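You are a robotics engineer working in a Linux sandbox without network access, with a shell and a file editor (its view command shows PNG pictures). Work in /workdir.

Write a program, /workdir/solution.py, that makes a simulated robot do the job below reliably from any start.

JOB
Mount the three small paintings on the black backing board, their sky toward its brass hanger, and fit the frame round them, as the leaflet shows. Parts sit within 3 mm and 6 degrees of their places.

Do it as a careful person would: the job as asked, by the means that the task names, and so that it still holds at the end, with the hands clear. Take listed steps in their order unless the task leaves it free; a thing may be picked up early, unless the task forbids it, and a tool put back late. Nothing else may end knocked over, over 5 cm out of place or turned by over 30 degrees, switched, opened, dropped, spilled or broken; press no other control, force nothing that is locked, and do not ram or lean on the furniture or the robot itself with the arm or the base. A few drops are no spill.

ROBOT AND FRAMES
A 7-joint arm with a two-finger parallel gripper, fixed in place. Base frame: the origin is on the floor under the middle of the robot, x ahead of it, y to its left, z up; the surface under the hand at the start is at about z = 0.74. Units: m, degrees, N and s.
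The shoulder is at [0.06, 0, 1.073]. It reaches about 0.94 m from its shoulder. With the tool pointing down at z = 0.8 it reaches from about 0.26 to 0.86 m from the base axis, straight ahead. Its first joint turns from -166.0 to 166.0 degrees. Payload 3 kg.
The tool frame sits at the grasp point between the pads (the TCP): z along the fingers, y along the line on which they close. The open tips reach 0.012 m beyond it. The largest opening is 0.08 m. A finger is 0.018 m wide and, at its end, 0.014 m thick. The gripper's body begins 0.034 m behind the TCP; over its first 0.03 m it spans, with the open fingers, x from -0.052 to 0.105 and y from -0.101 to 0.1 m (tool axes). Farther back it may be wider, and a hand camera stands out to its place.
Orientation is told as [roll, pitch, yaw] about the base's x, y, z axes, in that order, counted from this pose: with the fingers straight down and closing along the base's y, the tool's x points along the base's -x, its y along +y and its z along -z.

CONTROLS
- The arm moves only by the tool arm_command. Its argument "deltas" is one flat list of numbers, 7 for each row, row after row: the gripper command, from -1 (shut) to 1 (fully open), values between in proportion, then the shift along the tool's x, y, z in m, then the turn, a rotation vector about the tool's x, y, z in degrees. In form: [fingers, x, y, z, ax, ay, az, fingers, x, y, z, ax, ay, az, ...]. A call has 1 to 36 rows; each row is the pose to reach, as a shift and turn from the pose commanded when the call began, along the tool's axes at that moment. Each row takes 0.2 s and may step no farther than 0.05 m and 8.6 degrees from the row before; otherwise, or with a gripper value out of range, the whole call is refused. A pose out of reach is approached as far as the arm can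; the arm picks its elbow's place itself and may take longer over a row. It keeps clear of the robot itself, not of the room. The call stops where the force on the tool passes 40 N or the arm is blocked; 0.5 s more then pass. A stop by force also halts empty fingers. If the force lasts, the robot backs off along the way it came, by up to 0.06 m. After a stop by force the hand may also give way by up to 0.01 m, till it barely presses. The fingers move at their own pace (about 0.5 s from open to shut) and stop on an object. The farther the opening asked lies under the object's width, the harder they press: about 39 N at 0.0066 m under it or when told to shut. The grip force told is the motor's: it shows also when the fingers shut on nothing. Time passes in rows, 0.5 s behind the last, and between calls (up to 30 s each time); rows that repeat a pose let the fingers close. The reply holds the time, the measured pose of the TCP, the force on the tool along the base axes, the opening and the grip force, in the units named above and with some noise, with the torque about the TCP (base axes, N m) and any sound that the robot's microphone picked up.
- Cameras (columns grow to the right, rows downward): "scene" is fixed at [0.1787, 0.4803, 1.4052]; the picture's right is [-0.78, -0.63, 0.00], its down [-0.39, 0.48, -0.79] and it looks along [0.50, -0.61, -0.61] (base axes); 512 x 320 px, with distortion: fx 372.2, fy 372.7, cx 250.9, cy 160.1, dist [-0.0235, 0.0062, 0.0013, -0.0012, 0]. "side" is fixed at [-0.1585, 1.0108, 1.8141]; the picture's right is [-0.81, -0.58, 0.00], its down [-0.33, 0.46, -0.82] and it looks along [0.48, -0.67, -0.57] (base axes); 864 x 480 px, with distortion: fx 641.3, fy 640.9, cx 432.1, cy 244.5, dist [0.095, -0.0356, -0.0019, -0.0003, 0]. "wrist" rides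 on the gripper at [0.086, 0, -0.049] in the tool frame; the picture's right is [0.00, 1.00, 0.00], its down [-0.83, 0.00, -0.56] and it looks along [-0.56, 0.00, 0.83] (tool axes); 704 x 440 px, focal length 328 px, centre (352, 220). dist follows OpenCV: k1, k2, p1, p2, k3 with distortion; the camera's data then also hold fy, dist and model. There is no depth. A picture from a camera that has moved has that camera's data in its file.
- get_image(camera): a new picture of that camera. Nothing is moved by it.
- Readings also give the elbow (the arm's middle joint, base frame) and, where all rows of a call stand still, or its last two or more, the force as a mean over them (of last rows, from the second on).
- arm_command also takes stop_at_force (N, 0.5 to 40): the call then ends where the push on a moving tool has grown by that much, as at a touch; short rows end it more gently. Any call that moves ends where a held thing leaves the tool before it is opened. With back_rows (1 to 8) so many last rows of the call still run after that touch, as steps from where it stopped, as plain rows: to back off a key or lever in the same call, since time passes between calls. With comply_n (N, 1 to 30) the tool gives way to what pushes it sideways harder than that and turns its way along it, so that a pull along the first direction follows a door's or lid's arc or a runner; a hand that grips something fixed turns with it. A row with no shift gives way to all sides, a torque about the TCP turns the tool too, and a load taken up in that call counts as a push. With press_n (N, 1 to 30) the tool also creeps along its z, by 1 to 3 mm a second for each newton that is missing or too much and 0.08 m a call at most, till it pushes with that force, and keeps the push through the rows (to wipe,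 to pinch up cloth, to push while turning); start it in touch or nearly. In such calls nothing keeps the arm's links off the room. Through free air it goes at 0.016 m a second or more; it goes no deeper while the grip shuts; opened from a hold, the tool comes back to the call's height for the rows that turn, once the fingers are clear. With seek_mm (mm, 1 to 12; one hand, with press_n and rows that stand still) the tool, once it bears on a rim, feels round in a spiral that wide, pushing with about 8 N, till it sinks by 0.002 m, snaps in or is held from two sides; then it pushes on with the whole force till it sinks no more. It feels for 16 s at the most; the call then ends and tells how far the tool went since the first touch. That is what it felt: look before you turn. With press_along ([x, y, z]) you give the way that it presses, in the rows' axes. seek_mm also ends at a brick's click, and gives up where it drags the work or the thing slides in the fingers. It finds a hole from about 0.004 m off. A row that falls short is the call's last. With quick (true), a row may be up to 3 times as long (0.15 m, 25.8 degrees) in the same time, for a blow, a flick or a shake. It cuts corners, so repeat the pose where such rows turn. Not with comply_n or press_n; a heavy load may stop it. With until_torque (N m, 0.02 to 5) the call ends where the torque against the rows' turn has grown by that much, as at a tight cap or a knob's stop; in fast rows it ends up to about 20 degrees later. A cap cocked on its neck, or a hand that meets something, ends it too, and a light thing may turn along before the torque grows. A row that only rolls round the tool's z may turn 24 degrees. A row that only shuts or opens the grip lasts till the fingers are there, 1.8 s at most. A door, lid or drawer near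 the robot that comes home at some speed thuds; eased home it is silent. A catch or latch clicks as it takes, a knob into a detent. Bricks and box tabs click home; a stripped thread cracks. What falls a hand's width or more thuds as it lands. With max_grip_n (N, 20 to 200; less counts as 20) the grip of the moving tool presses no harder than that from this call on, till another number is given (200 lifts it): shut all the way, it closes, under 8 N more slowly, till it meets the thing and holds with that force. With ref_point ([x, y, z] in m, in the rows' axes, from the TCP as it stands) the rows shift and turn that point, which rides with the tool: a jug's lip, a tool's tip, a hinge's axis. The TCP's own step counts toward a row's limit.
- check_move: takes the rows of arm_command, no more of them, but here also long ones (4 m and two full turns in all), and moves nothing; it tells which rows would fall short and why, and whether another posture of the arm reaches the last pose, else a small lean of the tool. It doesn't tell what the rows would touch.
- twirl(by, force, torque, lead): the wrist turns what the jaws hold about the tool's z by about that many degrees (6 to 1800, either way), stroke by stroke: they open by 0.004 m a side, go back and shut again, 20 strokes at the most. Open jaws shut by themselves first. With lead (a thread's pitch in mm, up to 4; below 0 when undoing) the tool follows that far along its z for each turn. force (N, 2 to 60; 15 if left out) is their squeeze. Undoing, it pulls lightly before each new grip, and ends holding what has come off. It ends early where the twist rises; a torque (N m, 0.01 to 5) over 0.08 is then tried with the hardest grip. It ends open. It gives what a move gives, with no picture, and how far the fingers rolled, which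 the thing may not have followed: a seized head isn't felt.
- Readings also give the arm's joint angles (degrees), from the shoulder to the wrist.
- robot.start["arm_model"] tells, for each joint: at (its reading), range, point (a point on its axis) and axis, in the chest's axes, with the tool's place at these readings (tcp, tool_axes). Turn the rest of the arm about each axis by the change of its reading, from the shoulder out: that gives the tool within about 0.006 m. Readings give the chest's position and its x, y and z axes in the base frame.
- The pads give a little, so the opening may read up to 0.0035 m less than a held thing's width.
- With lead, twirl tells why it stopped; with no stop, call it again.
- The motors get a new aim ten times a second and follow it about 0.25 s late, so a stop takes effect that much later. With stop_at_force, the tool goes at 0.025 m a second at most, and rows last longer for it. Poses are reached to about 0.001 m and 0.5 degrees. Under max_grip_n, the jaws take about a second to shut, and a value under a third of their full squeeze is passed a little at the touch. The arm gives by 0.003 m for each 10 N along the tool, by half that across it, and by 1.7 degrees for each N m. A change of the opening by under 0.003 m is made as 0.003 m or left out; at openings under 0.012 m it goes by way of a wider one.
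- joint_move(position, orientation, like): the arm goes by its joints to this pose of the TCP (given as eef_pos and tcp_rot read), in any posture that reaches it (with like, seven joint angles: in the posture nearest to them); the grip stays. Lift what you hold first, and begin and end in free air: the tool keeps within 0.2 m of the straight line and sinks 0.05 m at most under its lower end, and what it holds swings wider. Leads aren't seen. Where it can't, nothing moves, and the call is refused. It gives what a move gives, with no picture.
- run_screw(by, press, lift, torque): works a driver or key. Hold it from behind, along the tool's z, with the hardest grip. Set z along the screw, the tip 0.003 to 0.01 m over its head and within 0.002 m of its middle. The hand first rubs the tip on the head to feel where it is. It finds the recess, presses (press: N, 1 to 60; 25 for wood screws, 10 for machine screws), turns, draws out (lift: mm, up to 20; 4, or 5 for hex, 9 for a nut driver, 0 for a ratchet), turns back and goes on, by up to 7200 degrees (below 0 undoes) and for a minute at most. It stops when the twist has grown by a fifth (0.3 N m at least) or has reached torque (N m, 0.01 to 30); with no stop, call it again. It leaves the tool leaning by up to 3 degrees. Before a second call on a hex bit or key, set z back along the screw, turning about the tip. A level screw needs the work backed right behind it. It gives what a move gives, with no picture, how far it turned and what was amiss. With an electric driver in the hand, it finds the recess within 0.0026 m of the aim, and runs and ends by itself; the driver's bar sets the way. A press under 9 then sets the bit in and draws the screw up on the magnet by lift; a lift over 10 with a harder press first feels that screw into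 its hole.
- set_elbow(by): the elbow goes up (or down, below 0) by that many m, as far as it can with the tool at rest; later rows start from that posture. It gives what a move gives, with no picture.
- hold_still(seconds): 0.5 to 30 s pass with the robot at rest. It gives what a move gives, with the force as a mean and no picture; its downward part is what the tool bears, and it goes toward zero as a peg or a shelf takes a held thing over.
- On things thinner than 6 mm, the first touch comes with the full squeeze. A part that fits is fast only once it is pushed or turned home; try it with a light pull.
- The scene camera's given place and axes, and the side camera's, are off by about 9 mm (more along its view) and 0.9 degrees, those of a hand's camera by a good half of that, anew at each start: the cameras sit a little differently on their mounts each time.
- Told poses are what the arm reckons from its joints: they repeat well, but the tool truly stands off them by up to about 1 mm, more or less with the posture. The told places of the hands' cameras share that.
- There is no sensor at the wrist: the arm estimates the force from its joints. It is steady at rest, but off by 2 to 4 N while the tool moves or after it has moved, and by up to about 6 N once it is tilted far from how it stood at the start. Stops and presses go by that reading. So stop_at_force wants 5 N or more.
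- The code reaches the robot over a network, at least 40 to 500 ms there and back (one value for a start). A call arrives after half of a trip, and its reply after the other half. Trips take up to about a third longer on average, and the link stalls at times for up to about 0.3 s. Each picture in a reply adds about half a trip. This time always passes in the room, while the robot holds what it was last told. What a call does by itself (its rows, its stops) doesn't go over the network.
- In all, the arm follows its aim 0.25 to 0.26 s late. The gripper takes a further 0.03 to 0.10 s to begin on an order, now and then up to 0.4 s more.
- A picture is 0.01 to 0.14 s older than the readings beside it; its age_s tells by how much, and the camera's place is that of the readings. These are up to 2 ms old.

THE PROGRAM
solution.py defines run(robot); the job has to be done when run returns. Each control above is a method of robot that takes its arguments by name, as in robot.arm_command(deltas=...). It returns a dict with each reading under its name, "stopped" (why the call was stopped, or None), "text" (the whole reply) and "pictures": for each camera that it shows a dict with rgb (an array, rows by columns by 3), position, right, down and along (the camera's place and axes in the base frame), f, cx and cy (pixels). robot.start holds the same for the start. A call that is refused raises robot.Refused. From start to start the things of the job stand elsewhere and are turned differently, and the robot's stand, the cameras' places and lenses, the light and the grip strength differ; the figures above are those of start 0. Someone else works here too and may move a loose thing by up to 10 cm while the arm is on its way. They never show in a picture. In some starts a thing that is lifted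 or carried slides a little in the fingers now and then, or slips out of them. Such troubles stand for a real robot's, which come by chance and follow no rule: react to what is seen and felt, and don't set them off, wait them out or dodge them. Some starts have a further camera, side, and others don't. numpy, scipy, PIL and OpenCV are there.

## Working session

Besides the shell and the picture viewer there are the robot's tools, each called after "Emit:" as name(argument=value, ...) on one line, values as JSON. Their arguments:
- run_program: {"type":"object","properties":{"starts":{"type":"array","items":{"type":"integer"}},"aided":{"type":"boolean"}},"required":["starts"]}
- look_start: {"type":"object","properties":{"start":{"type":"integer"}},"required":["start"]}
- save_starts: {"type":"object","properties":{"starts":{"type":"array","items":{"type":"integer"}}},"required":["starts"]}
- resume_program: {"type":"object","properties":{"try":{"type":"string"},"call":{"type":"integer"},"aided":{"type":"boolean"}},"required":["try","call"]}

Start 0 reads:
time_s: 0.0
eef_pos: [0.4111, -0.2578, 1.0001]
tcp_rot: [0.0, -0.1, -0.1]
contact_force: [0.0, 0.0, 0.0]
moment: [0.0, 0.0, 0.0]
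finger_gap: 0.08
grasp_force: 0.1
joint angles: [11.3, -20.0, -47.3, 144.6, -18.9, 50.8, -21.8]
elbow: [0.0181, -0.07, 1.389]
chest position: [-0.0001, -0.0, 1.0732]
chest axes: [[1.0, 0.0, 0.0], [0.0, 1.0, 0.0], [0.0, 0.0, 1.0]]
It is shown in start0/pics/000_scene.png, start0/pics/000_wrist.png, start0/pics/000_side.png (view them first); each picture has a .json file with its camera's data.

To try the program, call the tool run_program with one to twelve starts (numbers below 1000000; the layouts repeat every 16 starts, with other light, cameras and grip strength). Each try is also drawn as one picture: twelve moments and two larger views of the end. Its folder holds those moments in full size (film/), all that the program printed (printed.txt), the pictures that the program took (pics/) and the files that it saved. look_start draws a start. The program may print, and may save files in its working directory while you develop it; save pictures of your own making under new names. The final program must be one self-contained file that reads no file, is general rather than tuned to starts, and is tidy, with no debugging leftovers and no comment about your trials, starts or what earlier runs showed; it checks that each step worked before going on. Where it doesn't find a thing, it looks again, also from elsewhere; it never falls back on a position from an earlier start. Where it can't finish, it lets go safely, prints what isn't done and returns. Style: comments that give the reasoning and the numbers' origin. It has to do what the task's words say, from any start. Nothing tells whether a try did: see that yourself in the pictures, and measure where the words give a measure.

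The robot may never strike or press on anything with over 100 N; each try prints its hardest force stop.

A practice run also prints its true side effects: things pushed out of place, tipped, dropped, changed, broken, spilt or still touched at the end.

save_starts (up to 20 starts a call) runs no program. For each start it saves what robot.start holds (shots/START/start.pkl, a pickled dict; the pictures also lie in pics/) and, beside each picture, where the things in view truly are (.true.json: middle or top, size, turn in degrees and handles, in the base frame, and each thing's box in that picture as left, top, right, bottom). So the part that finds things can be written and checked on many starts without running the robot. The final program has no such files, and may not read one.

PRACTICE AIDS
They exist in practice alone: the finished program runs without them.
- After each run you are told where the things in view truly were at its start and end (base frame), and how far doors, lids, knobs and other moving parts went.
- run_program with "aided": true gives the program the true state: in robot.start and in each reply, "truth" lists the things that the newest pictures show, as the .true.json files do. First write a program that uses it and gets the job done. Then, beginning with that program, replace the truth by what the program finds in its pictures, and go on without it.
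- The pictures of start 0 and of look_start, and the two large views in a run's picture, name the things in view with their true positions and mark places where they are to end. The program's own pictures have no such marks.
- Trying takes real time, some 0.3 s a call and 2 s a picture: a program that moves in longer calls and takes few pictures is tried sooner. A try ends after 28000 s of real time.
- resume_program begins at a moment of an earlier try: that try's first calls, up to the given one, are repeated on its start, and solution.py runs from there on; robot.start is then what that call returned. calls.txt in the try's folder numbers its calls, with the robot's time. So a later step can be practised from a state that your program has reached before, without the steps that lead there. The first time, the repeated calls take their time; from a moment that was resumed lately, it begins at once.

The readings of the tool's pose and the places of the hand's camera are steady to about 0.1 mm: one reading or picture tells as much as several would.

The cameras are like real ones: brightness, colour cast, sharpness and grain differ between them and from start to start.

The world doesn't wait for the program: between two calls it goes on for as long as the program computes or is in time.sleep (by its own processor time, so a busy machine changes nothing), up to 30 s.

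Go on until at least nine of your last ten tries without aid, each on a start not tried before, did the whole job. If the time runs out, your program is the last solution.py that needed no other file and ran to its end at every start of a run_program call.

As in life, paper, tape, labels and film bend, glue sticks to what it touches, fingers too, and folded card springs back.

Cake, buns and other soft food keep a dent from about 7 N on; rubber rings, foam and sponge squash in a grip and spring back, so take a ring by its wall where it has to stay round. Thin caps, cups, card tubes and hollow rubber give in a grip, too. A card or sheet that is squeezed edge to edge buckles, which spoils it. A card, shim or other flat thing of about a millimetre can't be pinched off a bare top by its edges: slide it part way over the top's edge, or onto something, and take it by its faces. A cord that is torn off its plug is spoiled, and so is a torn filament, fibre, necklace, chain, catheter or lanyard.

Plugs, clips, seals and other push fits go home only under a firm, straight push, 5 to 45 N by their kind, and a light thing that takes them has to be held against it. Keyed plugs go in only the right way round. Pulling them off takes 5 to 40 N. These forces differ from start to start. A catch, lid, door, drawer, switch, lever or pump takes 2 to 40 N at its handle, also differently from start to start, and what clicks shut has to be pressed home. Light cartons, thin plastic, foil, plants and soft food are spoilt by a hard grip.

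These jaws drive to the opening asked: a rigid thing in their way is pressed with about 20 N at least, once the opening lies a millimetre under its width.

```bash
cd /workdir; ls -laR . | head -50; cat start0/pics/*.json; nproc; free -g; python3 -V
```

```text
.:
total 16
drwxr-xr-x  4 agent agent 4096 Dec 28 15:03 .
drwxr-xr-x 22 root  root  4096 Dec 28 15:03 ..
drwxr-xr-x  2 agent agent 4096 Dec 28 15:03 pics
drwxr-xr-x  3 agent agent 4096 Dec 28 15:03 start0

./pics:
total 8
drwxr-xr-x 2 agent agent 4096 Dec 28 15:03 .
drwxr-xr-x 4 agent agent 4096 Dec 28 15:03 ..

./start0:
total 12
drwxr-xr-x 3 agent agent 4096 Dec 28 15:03 .
drwxr-xr-x 4 agent agent 4096 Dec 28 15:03 ..
drwxr-xr-x 2 agent agent 4096 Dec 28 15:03 pics

./start0/pics:
total 1224
drwxr-xr-x 2 agent agent   4096 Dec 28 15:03 .
drwxr-xr-x 3 agent agent   4096 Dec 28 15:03 ..
-rw-r--r-- 1 agent agent    278 Jan  1  1970 000_scene.json
-rw-r--r-- 1 agent agent 276865 Jan  1  1970 000_scene.png
-rw-r--r-- 1 agent agent    278 Jan  1  1970 000_side.json
-rw-r--r-- 1 agent agent 477644 Jan  1  1970 000_side.png
-rw-r--r-- 1 agent agent    196 Jan  1  1970 000_wrist.json
-rw-r--r-- 1 agent agent 474307 Jan  1  1970 000_wrist.png
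{"position": [0.1787, 0.4803, 1.4052], "right": [-0.7771, -0.6293, 0.0], "down": [-0.3853, 0.4758, -0.7907], "along": [0.4976, -0.6145, -0.6122], "f": 372.2, "cx": 250.9, "cy": 160.1, "fy": 372.7, "dist": [-0.0235, 0.0062, 0.0013, -0.0012, 0], "model": "radial", "age_s": 0.082}{"position": [-0.1585, 1.0108, 1.8141], "right": [-0.8132, -0.582, 0.0], "down": [-0.3324, 0.4645, -0.8208], "along": [0.4777, -0.6675, -0.5712], "f": 641.3, "cx": 432.1, "cy": 244.5, "fy": 640.9, "dist": [0.095, -0.0356, -0.0019, -0.0003, 0], "model": "radial", "age_s": 0.087}{"position": [0.325, -0.2581, 1.0492], "right": [0.0024, 1.0, 0.0006], "down": [0.8275, -0.0022, 0.5614], "along": [0.5614, -0.0009, -0.8276], "f": 327.6, "cx": 352.0, "cy": 220.0, "age_s": 0.039}2
               total        used        free      shared  buff/cache   available
Mem:               3           0           3           0           0           3
Swap:              0           0           0
Python 3.13.15
```

View /workdir/start0/pics/000_scene.png

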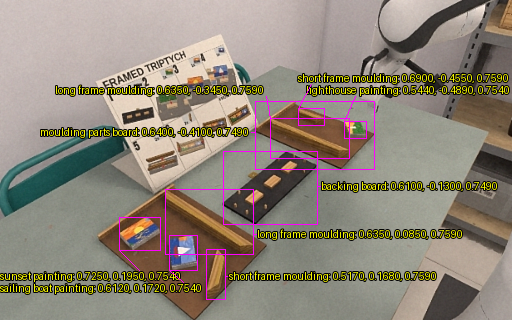

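View /workdir/start0/pics/000_wrist.png

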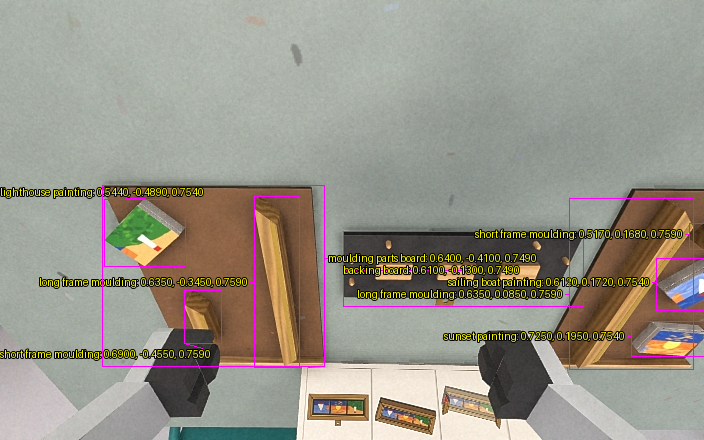

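View /workdir/start0/pics/000_side.png

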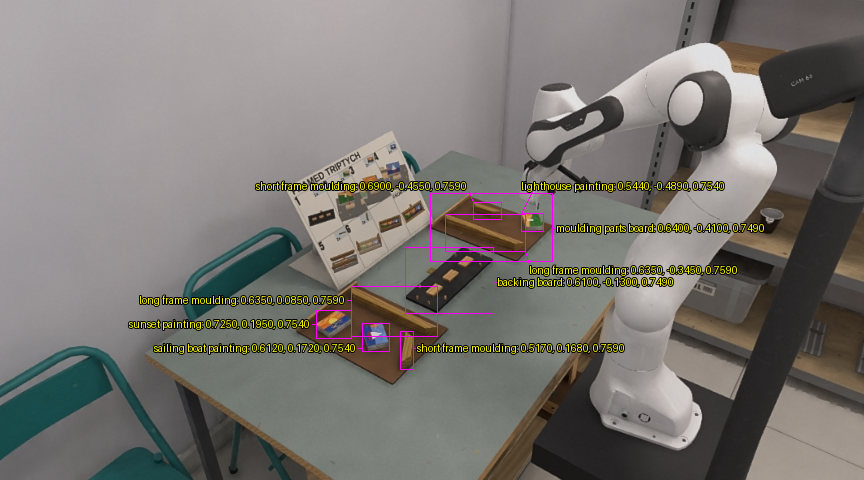

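Emit:
save_starts(starts=[0,1,2,3,4,5,6,7,8,9,10,11,12,13,14,15])

```text
shots/0: start.pkl, pics/000_scene.true.json, pics/000_wrist.true.json, pics/000_side.true.json
shots/1: start.pkl, pics/000_scene.true.json, pics/000_wrist.true.json, pics/000_side.true.json
shots/2: start.pkl, pics/000_scene.true.json, pics/000_wrist.true.json, pics/000_side.true.json
shots/3: start.pkl, pics/000_scene.true.json, pics/000_wrist.true.json, pics/000_side.true.json
shots/4: start.pkl, pics/000_scene.true.json, pics/000_wrist.true.json, pics/000_side.true.json
shots/5: start.pkl, pics/000_scene.true.json, pics/000_wrist.true.json, pics/000_side.true.json
shots/6: start.pkl, pics/000_scene.true.json, pics/000_wrist.true.json, pics/000_side.true.json
shots/7: start.pkl, pics/000_scene.true.json, pics/000_wrist.true.json, pics/000_side.true.json
shots/8: start.pkl, pics/000_scene.true.json, pics/000_wrist.true.json, pics/000_side.true.json
shots/9: start.pkl, pics/000_scene.true.json, pics/000_wrist.true.json, pics/000_side.true.json
shots/10: start.pkl, pics/000_scene.true.json, pics/000_wrist.true.json, pics/000_side.true.json
shots/11: start.pkl, pics/000_scene.true.json, pics/000_wrist.true.json, pics/000_side.true.json
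shots/12: start.pkl, pics/000_scene.true.json, pics/000_wrist.true.json, pics/000_side.true.json
shots/13: start.pkl, pics/000_scene.true.json, pics/000_wrist.true.json, pics/000_side.true.json
shots/14: start.pkl, pics/000_scene.true.json, pics/000_wrist.true.json, pics/000_side.true.json
shots/15: start.pkl, pics/000_scene.true.json, pics/000_wrist.true.json, pics/000_side.true.json
```

```bash
cd /workdir; ls shots/0/pics shots/1/pics; cat shots/0/pics/000_scene.true.json; echo; python3 -c "
import pickle
d=pickle.load(open('shots/0/start.pkl','rb'))
for k,v in d.items():
    if k=='pictures':
        for c,p in v.items(): print(c,{a:(b if a!='rgb' else b.shape) for a,b in p.items()})
    else: print(k,v)
"; pip list 2>/dev/null
```

```text
shots/0/pics:
000_scene.json
000_scene.png
000_scene.true.json
000_side.json
000_side.png
000_side.true.json
000_wrist.json
000_wrist.png
000_wrist.true.json

shots/1/pics:
000_scene.json
000_scene.png
000_scene.true.json
000_side.json
000_side.png
000_side.true.json
000_wrist.json
000_wrist.png
000_wrist.true.json
{"time_s": 0.0, "things": [{"name": "backing board", "centre": [0.61, -0.13, 0.749], "size": [0.274, 0.124, 0.018], "yaw": -90.0, "tilt": 0, "foot_top_z": [0.74, 0.758], "box": [223, 151, 317, 224]}, {"name": "lighthouse painting", "centre": [0.544, -0.489, 0.754], "size": [0.07, 0.05, 0.016], "yaw": -50.0, "tilt": 0, "foot_top_z": [0.746, 0.762], "box": [344, 121, 366, 138]}, {"name": "sunset painting", "centre": [0.725, 0.195, 0.754], "size": [0.07, 0.05, 0.016], "yaw": -96.0, "tilt": 0, "foot_top_z": [0.746, 0.762], "box": [119, 217, 160, 250]}, {"name": "sailing boat painting", "centre": [0.612, 0.172, 0.754], "size": [0.07, 0.05, 0.016], "yaw": 142.0, "tilt": 0, "foot_top_z": [0.746, 0.762], "box": [169, 235, 197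, 270]}, {"name": "long frame moulding", "centre": [0.635, 0.085, 0.759], "size": [0.273, 0.02, 0.026], "yaw": 0.0, "tilt": 0, "foot_top_z": [0.746, 0.772], "box": [165, 189, 253, 254]}, {"name": "long frame moulding", "centre": [0.635, -0.345, 0.759], "size": [0.273, 0.02, 0.026], "yaw": 0.0, "tilt": 0, "foot_top_z": [0.746, 0.772], "box": [270, 118, 349, 158]}, {"name": "short frame moulding", "centre": [0.69, -0.455, 0.759], "size": [0.101, 0.02, 0.026], "yaw": 0.0, "tilt": 0, "foot_top_z": [0.746, 0.772], "box": [298, 108, 324, 125]}, {"name": "short frame moulding", "centre": [0.517, 0.168, 0.759], "size": [0.101, 0.02, 0.026], "yaw": 121.0, "tilt": 0, "foot_top_z": [0.746, 0.772], "box": [206, 249, 225, 299]}, {"name": "moulding parts board", "centre": [0.64, -0.41, 0.749], "size": [0.22, 0.3, 0.018], "yaw": -90.0, "tilt": 0, "foot_top_z": [0.74, 0.758], "box": [255, 101, 374, 169]}]}
stopped None
text time_s: 0.0
eef_pos: [0.4111, -0.2578, 1.0001]
tcp_rot: [0.0, -0.1, -0.1]
contact_force: [0.0, 0.0, 0.0]
moment: [0.0, 0.0, 0.0]
finger_gap: 0.08
grasp_force: 0.1
joint angles: [11.3, -20.0, -47.3, 144.6, -18.9, 50.8, -21.8]
elbow: [0.0181, -0.07, 1.389]
chest position: [-0.0001, -0.0, 1.0732]
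chest axes: [[1.0, 0.0, 0.0], [0.0, 1.0, 0.0], [0.0, 0.0, 1.0]]
time_s 0.0
eef_pos [0.4111, -0.2578, 1.0001]
tcp_rot [0.0, -0.1, -0.1]
contact_force [0.0, 0.0, 0.0]
moment [0.0, 0.0, 0.0]
finger_gap 0.08
grasp_force 0.1
joint angles [11.3, -20.0, -47.3, 144.6, -18.9, 50.8, -21.8]
elbow [0.0181, -0.07, 1.389]
chest position [-0.0001, -0.0, 1.0732]
chest axes [[1.0, 0.0, 0.0], [0.0, 1.0, 0.0], [0.0, 0.0, 1.0]]
scene {'position': array([0.1787, 0.4803, 1.4052]), 'right': array([-0.7771, -0.6293,  0.    ]), 'down': array([-0.3853,  0.4758, -0.7907]), 'along': array([ 0.4976, -0.6145, -0.6122]), 'f': 372.2, 'cx': 250.9, 'cy': 160.1, 'fy': 372.7, 'dist': array([-0.0235,  0.0062,  0.0013, -0.0012,  0.    ]), 'model': 'radial', 'age_s': 0.082, 'rgb': (320, 512, 3)}
wrist {'position': array([ 0.325 , -0.2581,  1.0492]), 'right': array([2.4e-03, 1.0e+00, 6.0e-04]), 'down': array([ 0.8275, -0.0022,  0.5614]), 'along': array([ 0.5614, -0.0009, -0.8276]), 'f': 327.6, 'cx': 352.0, 'cy': 220.0, 'age_s': 0.039, 'rgb': (440, 704, 3)}
side {'position': array([-0.1585,  1.0108,  1.8141]), 'right': array([-0.8132, -0.582 ,  0.    ]), 'down': array([-0.3324,  0.4645, -0.8208]), 'along': array([ 0.4777, -0.6675, -0.5712]), 'f': 641.3, 'cx': 432.1, 'cy': 244.5, 'fy': 640.9, 'dist': array([ 0.095 , -0.0356, -0.0019, -0.0003,  0.    ]), 'model': 'radial', 'age_s': 0.087, 'rgb': (480, 864, 3)}
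arm_model {'at': [11.34, -19.99, -47.28, 144.6, -18.89, 50.77, -21.85], 'range': [[-164.0, 164.0], [-99.0, 99.0], [-164.0, 164.0], [6.0, 174.0], [-164.0, 164.0], [-33.0, 179.0], [-209.0, 119.0]], 'point': [[0.06, 0.0, 0.0], [0.06, 0.0, 0.0], [-0.0459, -0.0212, 0.297], [0.0176, -0.0703, 0.3161], [0.3294, -0.2248, 0.134], [0.3294, -0.2248, 0.134], [0.4111, -0.2578, 0.0271]], 'axis': [[0.0, 0.0, 1.0], [-0.1967, 0.9805, 0.0], [-0.3352, -0.0672, 0.9397], [0.5435, 0.801, 0.2512], [0.719, -0.2898, -0.6317], [0.3739, 0.9275, 0.0001], [0.0009, -0.0002, -1.0]], 'slides': [False, False, False, False, False, False, False], 'tcp': [0.4112, -0.2578, -0.0729], 'tool_axes': [[-1.0, 0.0019, -0.0009], [0.0019, 1.0, -0.0002], [0.0009, -0.0002, -1.0]]}
```

```bash
cd /workdir; python3 -c "
import numpy, scipy, cv2, PIL
print(numpy.__version__, scipy.__version__, cv2.__version__, PIL.__version__)
try:
    import matplotlib; print('mpl')
except Exception as e: print(e)
import json,pickle
for s in range(16):
    d=pickle.load(open(f'shots/{s}/start.pkl','rb'))
    print('==',s,d['eef_pos'],d['tcp_rot'],list(d['pictures']), d['chest position'], [ (c,p['position'],p['f']) for c,p in d['pictures'].items()])
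    seen={}
    for c in d['pictures']:
        for t in json.load(open(f'shots/{s}/pics/000_{c}.true.json'))['things']:
            seen[(t['name'],tuple(t['centre']))]=t
    for t in seen.values(): print('   ',{k:v for k,v in t.items() if k not in('box',)}.values())
"
python3 -c "
from PIL import Image
for cam in ['scene','wrist']:
  for h in range(2):
    ims=[Image.open(f'/workdir/shots/{s}/pics/000_{cam}.png') for s in range(8*h,8*h+8)]
    w,hh=ims[0].size
    n=3 if cam=='scene' else 2
    M=Image.new('RGB',(w*n,hh*(-(-8//n))))
    for i,im in enumerate(ims): M.paste(im,((i%n)*w,(i//n)*hh))
    M.save(f'/tmp/{cam}{h}.png')
"
```

```text
2.3.5 1.16.1 4.12.0 12.3.0
No module named 'matplotlib'
== 0 [0.4111, -0.2578, 1.0001] [0.0, -0.1, -0.1] ['scene', 'wrist', 'side'] [-0.0001, -0.0, 1.0732] [('scene', array([0.1787, 0.4803, 1.4052]), 372.2), ('wrist', array([ 0.325 , -0.2581,  1.0492]), 327.6), ('side', array([-0.1585,  1.0108,  1.8141]), 641.3)]
    dict_values(['backing board', [0.61, -0.13, 0.749], [0.274, 0.124, 0.018], -90.0, 0, [0.74, 0.758]])
    dict_values(['lighthouse painting', [0.544, -0.489, 0.754], [0.07, 0.05, 0.016], -50.0, 0, [0.746, 0.762]])
    dict_values(['sunset painting', [0.725, 0.195, 0.754], [0.07, 0.05, 0.016], -96.0, 0, [0.746, 0.762]])
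    dict_values(['sailing boat painting', [0.612, 0.172, 0.754], [0.07, 0.05, 0.016], 142.0, 0, [0.746, 0.762]])
    dict_values(['long frame moulding', [0.635, 0.085, 0.759], [0.273, 0.02, 0.026], 0.0, 0, [0.746, 0.772]])
    dict_values(['long frame moulding', [0.635, -0.345, 0.759], [0.273, 0.02, 0.026], 0.0, 0, [0.746, 0.772]])
    dict_values(['short frame moulding', [0.69, -0.455, 0.759], [0.101, 0.02, 0.026], 0.0, 0, [0.746, 0.772]])
    dict_values(['short frame moulding', [0.517, 0.168, 0.759], [0.101, 0.02, 0.026], 121.0, 0, [0.746, 0.772]])
    dict_values(['moulding parts board', [0.64, -0.41, 0.749], [0.22, 0.3, 0.018], -90.0, 0, [0.74, 0.758]])
== 1 [0.4755, 0.1033, 1.0233] [0.0, 0.0, 0.0] ['scene', 'wrist', 'side'] [0.0001, 0.0, 1.073] [('scene', array([ 0.2775, -0.7112,  1.4891]), 334.1), ('wrist', array([0.3897, 0.1038, 1.0724]), 327.6), ('side', array([-0.2893, -0.9235,  2.0538]), 641.3)]
    dict_values(['backing board', [0.601, -0.144, 0.749], [0.274, 0.124, 0.018], -90.0, 0, [0.74, 0.758]])
    dict_values(['lighthouse painting', [0.588, -0.428, 0.754], [0.07, 0.05, 0.016], -120.0, 0, [0.746, 0.762]])
    dict_values(['sunset painting', [0.725, 0.195, 0.754], [0.07, 0.05, 0.016], -96.0, 0, [0.746, 0.762]])
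    dict_values(['sailing boat painting', [0.522, 0.234, 0.754], [0.07, 0.05, 0.016], 153.0, 0, [0.746, 0.762]])
    dict_values(['long frame moulding', [0.497, 0.064, 0.759], [0.273, 0.02, 0.026], 168.0, 0, [0.746, 0.772]])
    dict_values(['long frame moulding', [0.635, -0.345, 0.759], [0.273, 0.02, 0.026], 0.0, 0, [0.746, 0.772]])
    dict_values(['short frame moulding', [0.69, -0.455, 0.759], [0.101, 0.02, 0.026], 0.0, 0, [0.746, 0.772]])
    dict_values(['short frame moulding', [0.485, 0.16, 0.759], [0.101, 0.02, 0.026], -1.0, 6, [0.74, 0.777]])
    dict_values(['painting parts board', [0.64, 0.15, 0.749], [0.22, 0.3, 0.018], -90.0, 0, [0.74, 0.758]])
== 2 [0.4775, -0.0856, 1.0438] [0.0, -0.1, 0.1] ['scene', 'wrist', 'side'] [-0.0001, -0.0, 1.0731] [('scene', array([-0.044 ,  0.8865,  1.4921]), 424.2), ('wrist', array([ 0.3922, -0.086 ,  1.0927]), 327.6), ('side', array([ 0.3719, -0.7553,  1.3265]), 508.9)]
    dict_values(['backing board', [0.61, -0.03, 0.749], [0.274, 0.124, 0.018], -90.0, 0, [0.74, 0.758]])
    dict_values(['lighthouse painting', [0.531, -0.341, 0.754], [0.07, 0.05, 0.016], 153.0, 0, [0.746, 0.762]])
    dict_values(['sunset painting', [0.704, 0.29, 0.754], [0.07, 0.05, 0.016], -93.0, 0, [0.746, 0.762]])
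    dict_values(['sailing boat painting', [0.596, 0.239, 0.754], [0.07, 0.05, 0.016], -164.0, 0, [0.746, 0.762]])
    dict_values(['long frame moulding', [0.501, 0.146, 0.759], [0.273, 0.02, 0.026], 0.0, 0, [0.746, 0.772]])
    dict_values(['long frame moulding', [0.635, -0.245, 0.759], [0.273, 0.02, 0.026], 0.0, 0, [0.746, 0.772]])
    dict_values(['short frame moulding', [0.69, -0.355, 0.759], [0.101, 0.02, 0.026], 0.0, 0, [0.746, 0.772]])
    dict_values(['short frame moulding', [0.521, 0.32, 0.759], [0.101, 0.02, 0.026], 31.0, 0, [0.746, 0.772]])
    dict_values(['moulding parts board', [0.64, -0.31, 0.749], [0.22, 0.3, 0.018], -90.0, 0, [0.74, 0.758]])
== 3 [0.4733, 0.1061, 1.0163] [0.0, 0.0, 0.0] ['scene', 'wrist', 'side'] [0.0001, -0.0001, 1.073] [('scene', array([ 0.2373, -0.7846,  1.8042]), 423.4), ('wrist', array([0.389 , 0.1067, 1.0633]), 327.6), ('side', array([0.5359, 0.5381, 1.5525]), 449.8)]
    dict_values(['backing board', [0.71, -0.08, 0.749], [0.274, 0.124, 0.018], -90.0, 0, [0.74, 0.758]])
    dict_values(['lighthouse painting', [0.625, -0.415, 0.754], [0.07, 0.05, 0.016], 25.0, 0, [0.746, 0.762]])
    dict_values(['sunset painting', [0.825, 0.245, 0.754], [0.07, 0.05, 0.016], -96.0, 0, [0.746, 0.762]])
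    dict_values(['sailing boat painting', [0.704, 0.3, 0.754], [0.07, 0.05, 0.016], 62.0, 0, [0.746, 0.762]])
    dict_values(['long frame moulding', [0.735, 0.135, 0.759], [0.273, 0.02, 0.026], 0.0, 0, [0.746, 0.772]])
    dict_values(['long frame moulding', [0.735, -0.295, 0.759], [0.273, 0.02, 0.026], 0.0, 0, [0.746, 0.772]])
    dict_values(['short frame moulding', [0.79, -0.405, 0.759], [0.101, 0.02, 0.026], 0.0, 0, [0.746, 0.772]])
    dict_values(['short frame moulding', [0.648, 0.174, 0.759], [0.101, 0.02, 0.026], 177.0, 0, [0.746, 0.772]])
    dict_values(['painting parts board', [0.74, 0.2, 0.749], [0.22, 0.3, 0.018], -90.0, 0, [0.74, 0.758]])
== 4 [0.5055, 0.1774, 1.0037] [0.0, 0.0, 0.0] ['scene', 'wrist', 'side'] [-0.0002, -0.0, 1.0731] [('scene', array([ 0.354 , -0.7693,  1.4164]), 322.0), ('wrist', array([0.4192, 0.1777, 1.0525]), 327.6), ('side', array([-0.1455, -0.93  ,  2.0992]), 641.3)]
    dict_values(['backing board', [0.61, -0.13, 0.749], [0.274, 0.124, 0.018], -90.0, 0, [0.74, 0.758]])
    dict_values(['lighthouse painting', [0.582, -0.453, 0.754], [0.07, 0.05, 0.016], -81.0, 0, [0.746, 0.762]])
    dict_values(['sunset painting', [0.711, 0.185, 0.754], [0.07, 0.05, 0.016], -97.0, 0, [0.746, 0.762]])
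    dict_values(['sailing boat painting', [0.621, 0.186, 0.754], [0.07, 0.05, 0.016], 92.0, 0, [0.746, 0.762]])
    dict_values(['long frame moulding', [0.62, 0.076, 0.759], [0.273, 0.02, 0.026], -1.0, 0, [0.746, 0.772]])
    dict_values(['long frame moulding', [0.635, -0.345, 0.759], [0.273, 0.02, 0.026], 0.0, 0, [0.746, 0.772]])
    dict_values(['short frame moulding', [0.69, -0.455, 0.759], [0.101, 0.02, 0.026], 0.0, 0, [0.746, 0.772]])
    dict_values(['short frame moulding', [0.541, 0.249, 0.759], [0.101, 0.02, 0.026], -51.0, 0, [0.746, 0.772]])
    dict_values(['painting parts board', [0.626, 0.141, 0.749], [0.22, 0.3, 0.018], -91.0, 0, [0.74, 0.758]])
== 5 [0.4239, -0.348, 0.9953] [0.0, 0.0, 0.1] ['scene', 'wrist', 'side'] [-0.0001, 0.0001, 1.073] [('scene', array([0.3943, 0.4803, 1.4165]), 321.5), ('wrist', array([ 0.3391, -0.3488,  1.0426]), 327.6), ('side', array([ 0.4119, -0.8075,  1.3996]), 491.1)]
    dict_values(['backing board', [0.71, -0.18, 0.749], [0.274, 0.124, 0.018], -90.0, 0, [0.74, 0.758]])
    dict_values(['lighthouse painting', [0.67, -0.493, 0.754], [0.07, 0.05, 0.016], 81.0, 0, [0.746, 0.762]])
    dict_values(['sunset painting', [0.811, 0.136, 0.754], [0.07, 0.05, 0.016], -98.0, 0, [0.746, 0.762]])
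    dict_values(['sailing boat painting', [0.598, 0.088, 0.754], [0.07, 0.05, 0.016], 165.0, 0, [0.746, 0.762]])
    dict_values(['long frame moulding', [0.717, 0.029, 0.759], [0.273, 0.02, 0.026], -2.0, 0, [0.746, 0.772]])
    dict_values(['long frame moulding', [0.735, -0.395, 0.759], [0.273, 0.02, 0.026], 0.0, 0, [0.746, 0.772]])
    dict_values(['short frame moulding', [0.79, -0.505, 0.759], [0.101, 0.02, 0.026], 0.0, 0, [0.746, 0.772]])
    dict_values(['short frame moulding', [0.63, 0.187, 0.759], [0.101, 0.02, 0.026], -144.0, 0, [0.746, 0.772]])
    dict_values(['moulding parts board', [0.74, -0.46, 0.749], [0.22, 0.3, 0.018], -90.0, 0, [0.74, 0.758]])
== 6 [0.5293, 0.0156, 1.0863] [0.0, -0.1, 0.0] ['scene', 'wrist', 'side'] [0.0001, -0.0001, 1.0728] [('scene', array([ 0.1797, -0.6442,  1.5112]), 329.9), ('wrist', array([0.4429, 0.0156, 1.1352]), 327.6), ('side', array([-0.1947, -1.0694,  2.0026]), 641.3)]
    dict_values(['backing board', [0.66, -0.13, 0.749], [0.274, 0.124, 0.018], -90.0, 0, [0.74, 0.758]])
    dict_values(['lighthouse painting', [0.591, -0.522, 0.753], [0.07, 0.05, 0.016], -153.0, 7, [0.74, 0.765]])
    dict_values(['sunset painting', [0.758, 0.181, 0.754], [0.07, 0.05, 0.016], -97.0, 0, [0.746, 0.762]])
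    dict_values(['sailing boat painting', [0.668, 0.183, 0.754], [0.07, 0.05, 0.016], 92.0, 0, [0.746, 0.762]])
    dict_values(['long frame moulding', [0.666, 0.073, 0.759], [0.273, 0.02, 0.026], -1.0, 0, [0.746, 0.772]])
    dict_values(['long frame moulding', [0.678, -0.334, 0.759], [0.273, 0.02, 0.026], 2.0, 0, [0.746, 0.772]])
    dict_values(['short frame moulding', [0.737, -0.442, 0.759], [0.101, 0.02, 0.026], 2.0, 0, [0.746, 0.772]])
    dict_values(['short frame moulding', [0.575, 0.245, 0.759], [0.101, 0.02, 0.026], 75.0, 0, [0.746, 0.772]])
    dict_values(['painting parts board', [0.672, 0.137, 0.749], [0.22, 0.3, 0.018], -91.0, 0, [0.74, 0.758]])
== 7 [0.3962, 0.3951, 1.0078] [0.0, 0.0, 0.0] ['scene', 'wrist', 'side'] [-0.0001, -0.0001, 1.073] [('scene', array([ 0.1141, -0.4215,  1.9075]), 424.2), ('wrist', array([0.3108, 0.3954, 1.0571]), 327.6), ('side', array([0.3033, 0.6463, 1.6295]), 452.7)]
    dict_values(['backing board', [0.61, 0.17, 0.749], [0.274, 0.124, 0.018], -90.0, 0, [0.74, 0.758]])
    dict_values(['lighthouse painting', [0.584, -0.219, 0.754], [0.07, 0.05, 0.016], -176.0, 0, [0.746, 0.762]])
    dict_values(['sunset painting', [0.714, 0.487, 0.754], [0.07, 0.05, 0.016], -93.0, 0, [0.746, 0.762]])
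    dict_values(['sailing boat painting', [0.624, 0.483, 0.754], [0.07, 0.05, 0.016], 96.0, 0, [0.746, 0.762]])
    dict_values(['long frame moulding', [0.628, 0.373, 0.759], [0.273, 0.02, 0.026], 3.0, 0, [0.746, 0.772]])
    dict_values(['long frame moulding', [0.635, -0.045, 0.759], [0.273, 0.02, 0.026], 0.0, 0, [0.746, 0.772]])
    dict_values(['short frame moulding', [0.69, -0.155, 0.759], [0.101, 0.02, 0.026], 0.0, 0, [0.746, 0.772]])
    dict_values(['short frame moulding', [0.535, 0.555, 0.757], [0.101, 0.02, 0.026], 46.0, 9, [0.738, 0.777]])
    dict_values(['painting parts board', [0.631, 0.438, 0.749], [0.22, 0.3, 0.018], -87.0, 0, [0.74, 0.758]])
== 8 [0.4136, 0.0648, 0.9793] [0.0, 0.1, 0.0] ['scene', 'wrist', 'side'] [0.0001, -0.0, 1.073] [('scene', array([0.4955, 0.5226, 1.4582]), 322.4), ('wrist', array([0.3283, 0.065 , 1.0283]), 327.6), ('side', array([ 0.3045, -0.7341,  1.4582]), 509.4)]
    dict_values(['backing board', [0.71, -0.18, 0.749], [0.274, 0.124, 0.018], -90.0, 0, [0.74, 0.758]])
    dict_values(['lighthouse painting', [0.677, -0.508, 0.754], [0.07, 0.05, 0.016], -9.0, 0, [0.746, 0.762]])
    dict_values(['sunset painting', [0.825, 0.145, 0.754], [0.07, 0.05, 0.016], -96.0, 0, [0.746, 0.762]])
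    dict_values(['sailing boat painting', [0.708, 0.207, 0.754], [0.07, 0.05, 0.016], 144.0, 0, [0.746, 0.762]])
    dict_values(['long frame moulding', [0.735, 0.035, 0.759], [0.273, 0.02, 0.026], 0.0, 0, [0.746, 0.772]])
    dict_values(['long frame moulding', [0.735, -0.395, 0.759], [0.273, 0.02, 0.026], 0.0, 0, [0.746, 0.772]])
    dict_values(['short frame moulding', [0.79, -0.505, 0.759], [0.101, 0.02, 0.026], 0.0, 0, [0.746, 0.772]])
    dict_values(['short frame moulding', [0.586, 0.12, 0.758], [0.101, 0.02, 0.026], 36.0, 9, [0.738, 0.779]])
    dict_values(['painting parts board', [0.74, 0.1, 0.749], [0.22, 0.3, 0.018], -90.0, 0, [0.74, 0.758]])
== 9 [0.3813, 0.1583, 1.067] [0.0, 0.0, 0.0] ['scene', 'wrist', 'side'] [-0.0001, -0.0001, 1.073] [('scene', array([ 0.366 , -0.4748,  1.6398]), 291.8), ('wrist', array([0.2949, 0.1589, 1.116 ]), 327.6), ('side', array([ 0.1574, -0.8569,  2.2505]), 641.3)]
    dict_values(['backing board', [0.6, -0.031, 0.749], [0.274, 0.124, 0.018], 87.0, 0, [0.74, 0.758]])
    dict_values(['lighthouse painting', [0.574, -0.401, 0.754], [0.07, 0.05, 0.016], -9.0, 0, [0.746, 0.762]])
    dict_values(['sunset painting', [0.757, 0.294, 0.754], [0.07, 0.05, 0.016], -97.0, 0, [0.746, 0.762]])
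    dict_values(['sailing boat painting', [0.667, 0.296, 0.754], [0.07, 0.05, 0.016], 92.0, 0, [0.746, 0.762]])
    dict_values(['long frame moulding', [0.665, 0.186, 0.759], [0.273, 0.02, 0.026], -1.0, 0, [0.746, 0.772]])
    dict_values(['long frame moulding', [0.685, -0.245, 0.759], [0.273, 0.02, 0.026], 0.0, 0, [0.746, 0.772]])
    dict_values(['short frame moulding', [0.656, -0.318, 0.759], [0.101, 0.02, 0.026], -177.0, 0, [0.746, 0.772]])
    dict_values(['short frame moulding', [0.6, 0.331, 0.759], [0.101, 0.02, 0.026], 89.0, 0, [0.746, 0.772]])
    dict_values(['painting parts board', [0.671, 0.251, 0.749], [0.22, 0.3, 0.018], -91.0, 0, [0.74, 0.758]])
== 10 [0.4519, 0.279, 1.0476] [0.0, 0.0, 0.0] ['scene', 'wrist', 'side'] [0.0001, -0.0001, 1.073] [('scene', array([ 0.1995, -0.4313,  1.468 ]), 355.9), ('wrist', array([0.3665, 0.2789, 1.0967]), 327.6), ('side', array([-0.0201, -0.8475,  2.0666]), 641.3)]
    dict_values(['backing board', [0.61, 0.17, 0.749], [0.274, 0.124, 0.018], -90.0, 0, [0.74, 0.758]])
    dict_values(['lighthouse painting', [0.578, -0.13, 0.754], [0.07, 0.05, 0.016], 69.0, 0, [0.746, 0.762]])
    dict_values(['sunset painting', [0.711, 0.495, 0.754], [0.07, 0.05, 0.016], -96.0, 0, [0.746, 0.762]])
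    dict_values(['sailing boat painting', [0.594, 0.507, 0.754], [0.07, 0.05, 0.016], 3.0, 0, [0.746, 0.762]])
    dict_values(['long frame moulding', [0.487, 0.349, 0.759], [0.273, 0.02, 0.026], -5.0, 0, [0.746, 0.772]])
    dict_values(['long frame moulding', [0.51, -0.021, 0.759], [0.273, 0.02, 0.026], -3.0, 0, [0.746, 0.772]])
    dict_values(['short frame moulding', [0.686, -0.148, 0.759], [0.101, 0.02, 0.026], 0.0, 0, [0.746, 0.772]])
    dict_values(['short frame moulding', [0.496, 0.477, 0.759], [0.101, 0.02, 0.026], -34.0, 0, [0.746, 0.772]])
    dict_values(['painting parts board', [0.626, 0.45, 0.749], [0.22, 0.3, 0.018], -90.0, 0, [0.74, 0.758]])
== 11 [0.227, 0.3277, 1.0429] [-0.1, -0.1, 0.2] ['scene', 'wrist', 'side'] [0.0002, -0.0001, 1.0729] [('scene', array([0.3975, 0.7157, 1.625 ]), 312.1), ('wrist', array([0.1418, 0.3278, 1.0916]), 327.6), ('side', array([ 0.211 , -0.3112,  1.6252]), 477.4)]
    dict_values(['backing board', [0.61, 0.17, 0.749], [0.274, 0.124, 0.018], -90.0, 0, [0.74, 0.758]])
    dict_values(['lighthouse painting', [0.533, -0.201, 0.754], [0.07, 0.05, 0.016], 138.0, 0, [0.746, 0.762]])
    dict_values(['sunset painting', [0.719, 0.492, 0.754], [0.07, 0.05, 0.016], -99.0, 0, [0.746, 0.762]])
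    dict_values(['sailing boat painting', [0.601, 0.532, 0.754], [0.07, 0.05, 0.016], 98.0, 0, [0.746, 0.762]])
    dict_values(['long frame moulding', [0.495, 0.38, 0.759], [0.273, 0.02, 0.026], -10.0, 0, [0.746, 0.772]])
    dict_values(['long frame moulding', [0.635, -0.045, 0.759], [0.273, 0.02, 0.026], 0.0, 0, [0.746, 0.772]])
    dict_values(['short frame moulding', [0.69, -0.155, 0.759], [0.101, 0.02, 0.026], 0.0, 0, [0.746, 0.772]])
    dict_values(['short frame moulding', [0.534, 0.498, 0.759], [0.101, 0.02, 0.026], -93.0, 0, [0.746, 0.772]])
== 12 [0.3299, -0.3714, 1.0039] [0.0, 0.0, 0.0] ['scene', 'wrist', 'side'] [0.0001, -0.0, 1.073] [('scene', array([-0.2301,  0.9242,  1.9174]), 424.2), ('wrist', array([ 0.2442, -0.3718,  1.0531]), 327.6), ('side', array([0.3827, 0.6022, 1.4537]), 476.5)]
    dict_values(['backing board', [0.66, -0.08, 0.749], [0.274, 0.124, 0.018], -90.0, 0, [0.74, 0.758]])
    dict_values(['lighthouse painting', [0.599, -0.35, 0.754], [0.07, 0.05, 0.016], -173.0, 0, [0.746, 0.762]])
    dict_values(['sunset painting', [0.768, 0.239, 0.754], [0.07, 0.05, 0.016], -99.0, 0, [0.746, 0.762]])
    dict_values(['sailing boat painting', [0.652, 0.277, 0.754], [0.07, 0.05, 0.016], 118.0, 0, [0.746, 0.762]])
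    dict_values(['long frame moulding', [0.673, 0.133, 0.759], [0.273, 0.02, 0.026], -3.0, 0, [0.746, 0.772]])
    dict_values(['long frame moulding', [0.682, -0.291, 0.759], [0.273, 0.02, 0.026], -5.0, 0, [0.746, 0.772]])
    dict_values(['short frame moulding', [0.727, -0.405, 0.759], [0.101, 0.02, 0.026], -5.0, 0, [0.746, 0.772]])
    dict_values(['short frame moulding', [0.57, 0.279, 0.759], [0.101, 0.02, 0.026], 82.0, 0, [0.746, 0.772]])
    dict_values(['moulding parts board', [0.681, -0.356, 0.749], [0.22, 0.3, 0.018], -95.0, 0, [0.74, 0.758]])
== 13 [0.4896, -0.0489, 0.9804] [0.1, 0.0, 0.0] ['scene', 'wrist', 'side'] [-0.0, 0.0001, 1.0728] [('scene', array([0.3695, 0.7048, 1.6224]), 320.6), ('wrist', array([ 0.4033, -0.0495,  1.0296]), 327.6), ('side', array([-0.1037,  0.9581,  2.2208]), 641.3)]
    dict_values(['backing board', [0.601, 0.157, 0.749], [0.274, 0.124, 0.018], -93.0, 0, [0.74, 0.758]])
    dict_values(['lighthouse painting', [0.565, -0.147, 0.754], [0.07, 0.05, 0.016], 163.0, 0, [0.746, 0.762]])
    dict_values(['sunset painting', [0.725, 0.495, 0.754], [0.07, 0.05, 0.016], -96.0, 0, [0.746, 0.762]])
    dict_values(['sailing boat painting', [0.612, 0.482, 0.754], [0.07, 0.05, 0.016], 105.0, 0, [0.746, 0.762]])
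    dict_values(['long frame moulding', [0.484, 0.389, 0.759], [0.273, 0.02, 0.026], 179.0, 2, [0.74, 0.778]])
    dict_values(['long frame moulding', [0.635, -0.045, 0.759], [0.273, 0.02, 0.026], 0.0, 0, [0.746, 0.772]])
    dict_values(['short frame moulding', [0.69, -0.155, 0.759], [0.101, 0.02, 0.026], 0.0, 0, [0.746, 0.772]])
    dict_values(['short frame moulding', [0.54, 0.49, 0.759], [0.101, 0.02, 0.026], -90.0, 0, [0.746, 0.772]])
    dict_values(['moulding parts board', [0.64, -0.11, 0.749], [0.22, 0.3, 0.018], -90.0, 0, [0.74, 0.758]])
== 14 [0.4459, -0.1911, 1.0219] [0.0, 0.1, 0.0] ['scene', 'wrist', 'side'] [-0.0001, -0.0001, 1.0731] [('scene', array([ 0.4152, -0.8859,  1.4391]), 322.9), ('wrist', array([ 0.3593, -0.1907,  1.0713]), 327.6), ('side', array([0.7232, 0.4596, 1.4389]), 469.7)]
    dict_values(['backing board', [0.605, -0.221, 0.749], [0.274, 0.124, 0.018], -92.0, 0, [0.74, 0.758]])
    dict_values(['lighthouse painting', [0.542, -0.528, 0.754], [0.07, 0.05, 0.016], 105.0, 0, [0.746, 0.762]])
    dict_values(['sunset painting', [0.718, 0.101, 0.754], [0.07, 0.05, 0.016], -94.0, 0, [0.746, 0.762]])
    dict_values(['sailing boat painting', [0.596, 0.083, 0.754], [0.07, 0.05, 0.016], 93.0, 0, [0.746, 0.762]])
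    dict_values(['long frame moulding', [0.632, -0.011, 0.759], [0.273, 0.02, 0.026], 2.0, 0, [0.746, 0.772]])
    dict_values(['long frame moulding', [0.609, -0.43, 0.759], [0.273, 0.02, 0.026], 1.0, 0, [0.746, 0.772]])
    dict_values(['short frame moulding', [0.666, -0.539, 0.759], [0.101, 0.02, 0.026], 1.0, 0, [0.746, 0.772]])
    dict_values(['short frame moulding', [0.534, 0.091, 0.759], [0.101, 0.02, 0.026], -88.0, 0, [0.746, 0.772]])
    dict_values(['painting parts board', [0.635, 0.054, 0.749], [0.22, 0.3, 0.018], -88.0, 0, [0.74, 0.758]])
    dict_values(['moulding parts board', [0.615, -0.495, 0.749], [0.22, 0.3, 0.018], -89.0, 0, [0.74, 0.758]])
== 15 [0.4709, 0.1165, 1.0166] [0.0, 0.0, 0.0] ['scene', 'wrist', 'side'] [0.0002, -0.0, 1.0729] [('scene', array([ 0.3552, -0.8053,  1.4246]), 313.4), ('wrist', array([0.3846, 0.1171, 1.0657]), 327.6), ('side', array([-0.1635, -0.9864,  2.0879]), 641.3)]
    dict_values(['backing board', [0.61, -0.08, 0.749], [0.274, 0.124, 0.018], -90.0, 0, [0.74, 0.758]])
    dict_values(['lighthouse painting', [0.502, -0.376, 0.754], [0.07, 0.05, 0.016], 3.0, 0, [0.746, 0.762]])
    dict_values(['sunset painting', [0.713, 0.236, 0.754], [0.07, 0.05, 0.016], -96.0, 0, [0.746, 0.762]])
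    dict_values(['sailing boat painting', [0.623, 0.235, 0.754], [0.07, 0.05, 0.016], 93.0, 0, [0.746, 0.762]])
    dict_values(['long frame moulding', [0.624, 0.125, 0.759], [0.273, 0.02, 0.026], 0.0, 0, [0.746, 0.772]])
    dict_values(['long frame moulding', [0.621, -0.292, 0.759], [0.273, 0.02, 0.026], 2.0, 0, [0.746, 0.772]])
    dict_values(['short frame moulding', [0.592, -0.496, 0.75], [0.101, 0.02, 0.026], 177.0, 90, [0.74, 0.76]])
    dict_values(['short frame moulding', [0.52, 0.273, 0.759], [0.101, 0.02, 0.026], 172.0, 0, [0.746, 0.772]])
    dict_values(['painting parts board', [0.629, 0.19, 0.749], [0.22, 0.3, 0.018], -90.0, 0, [0.74, 0.758]])
```

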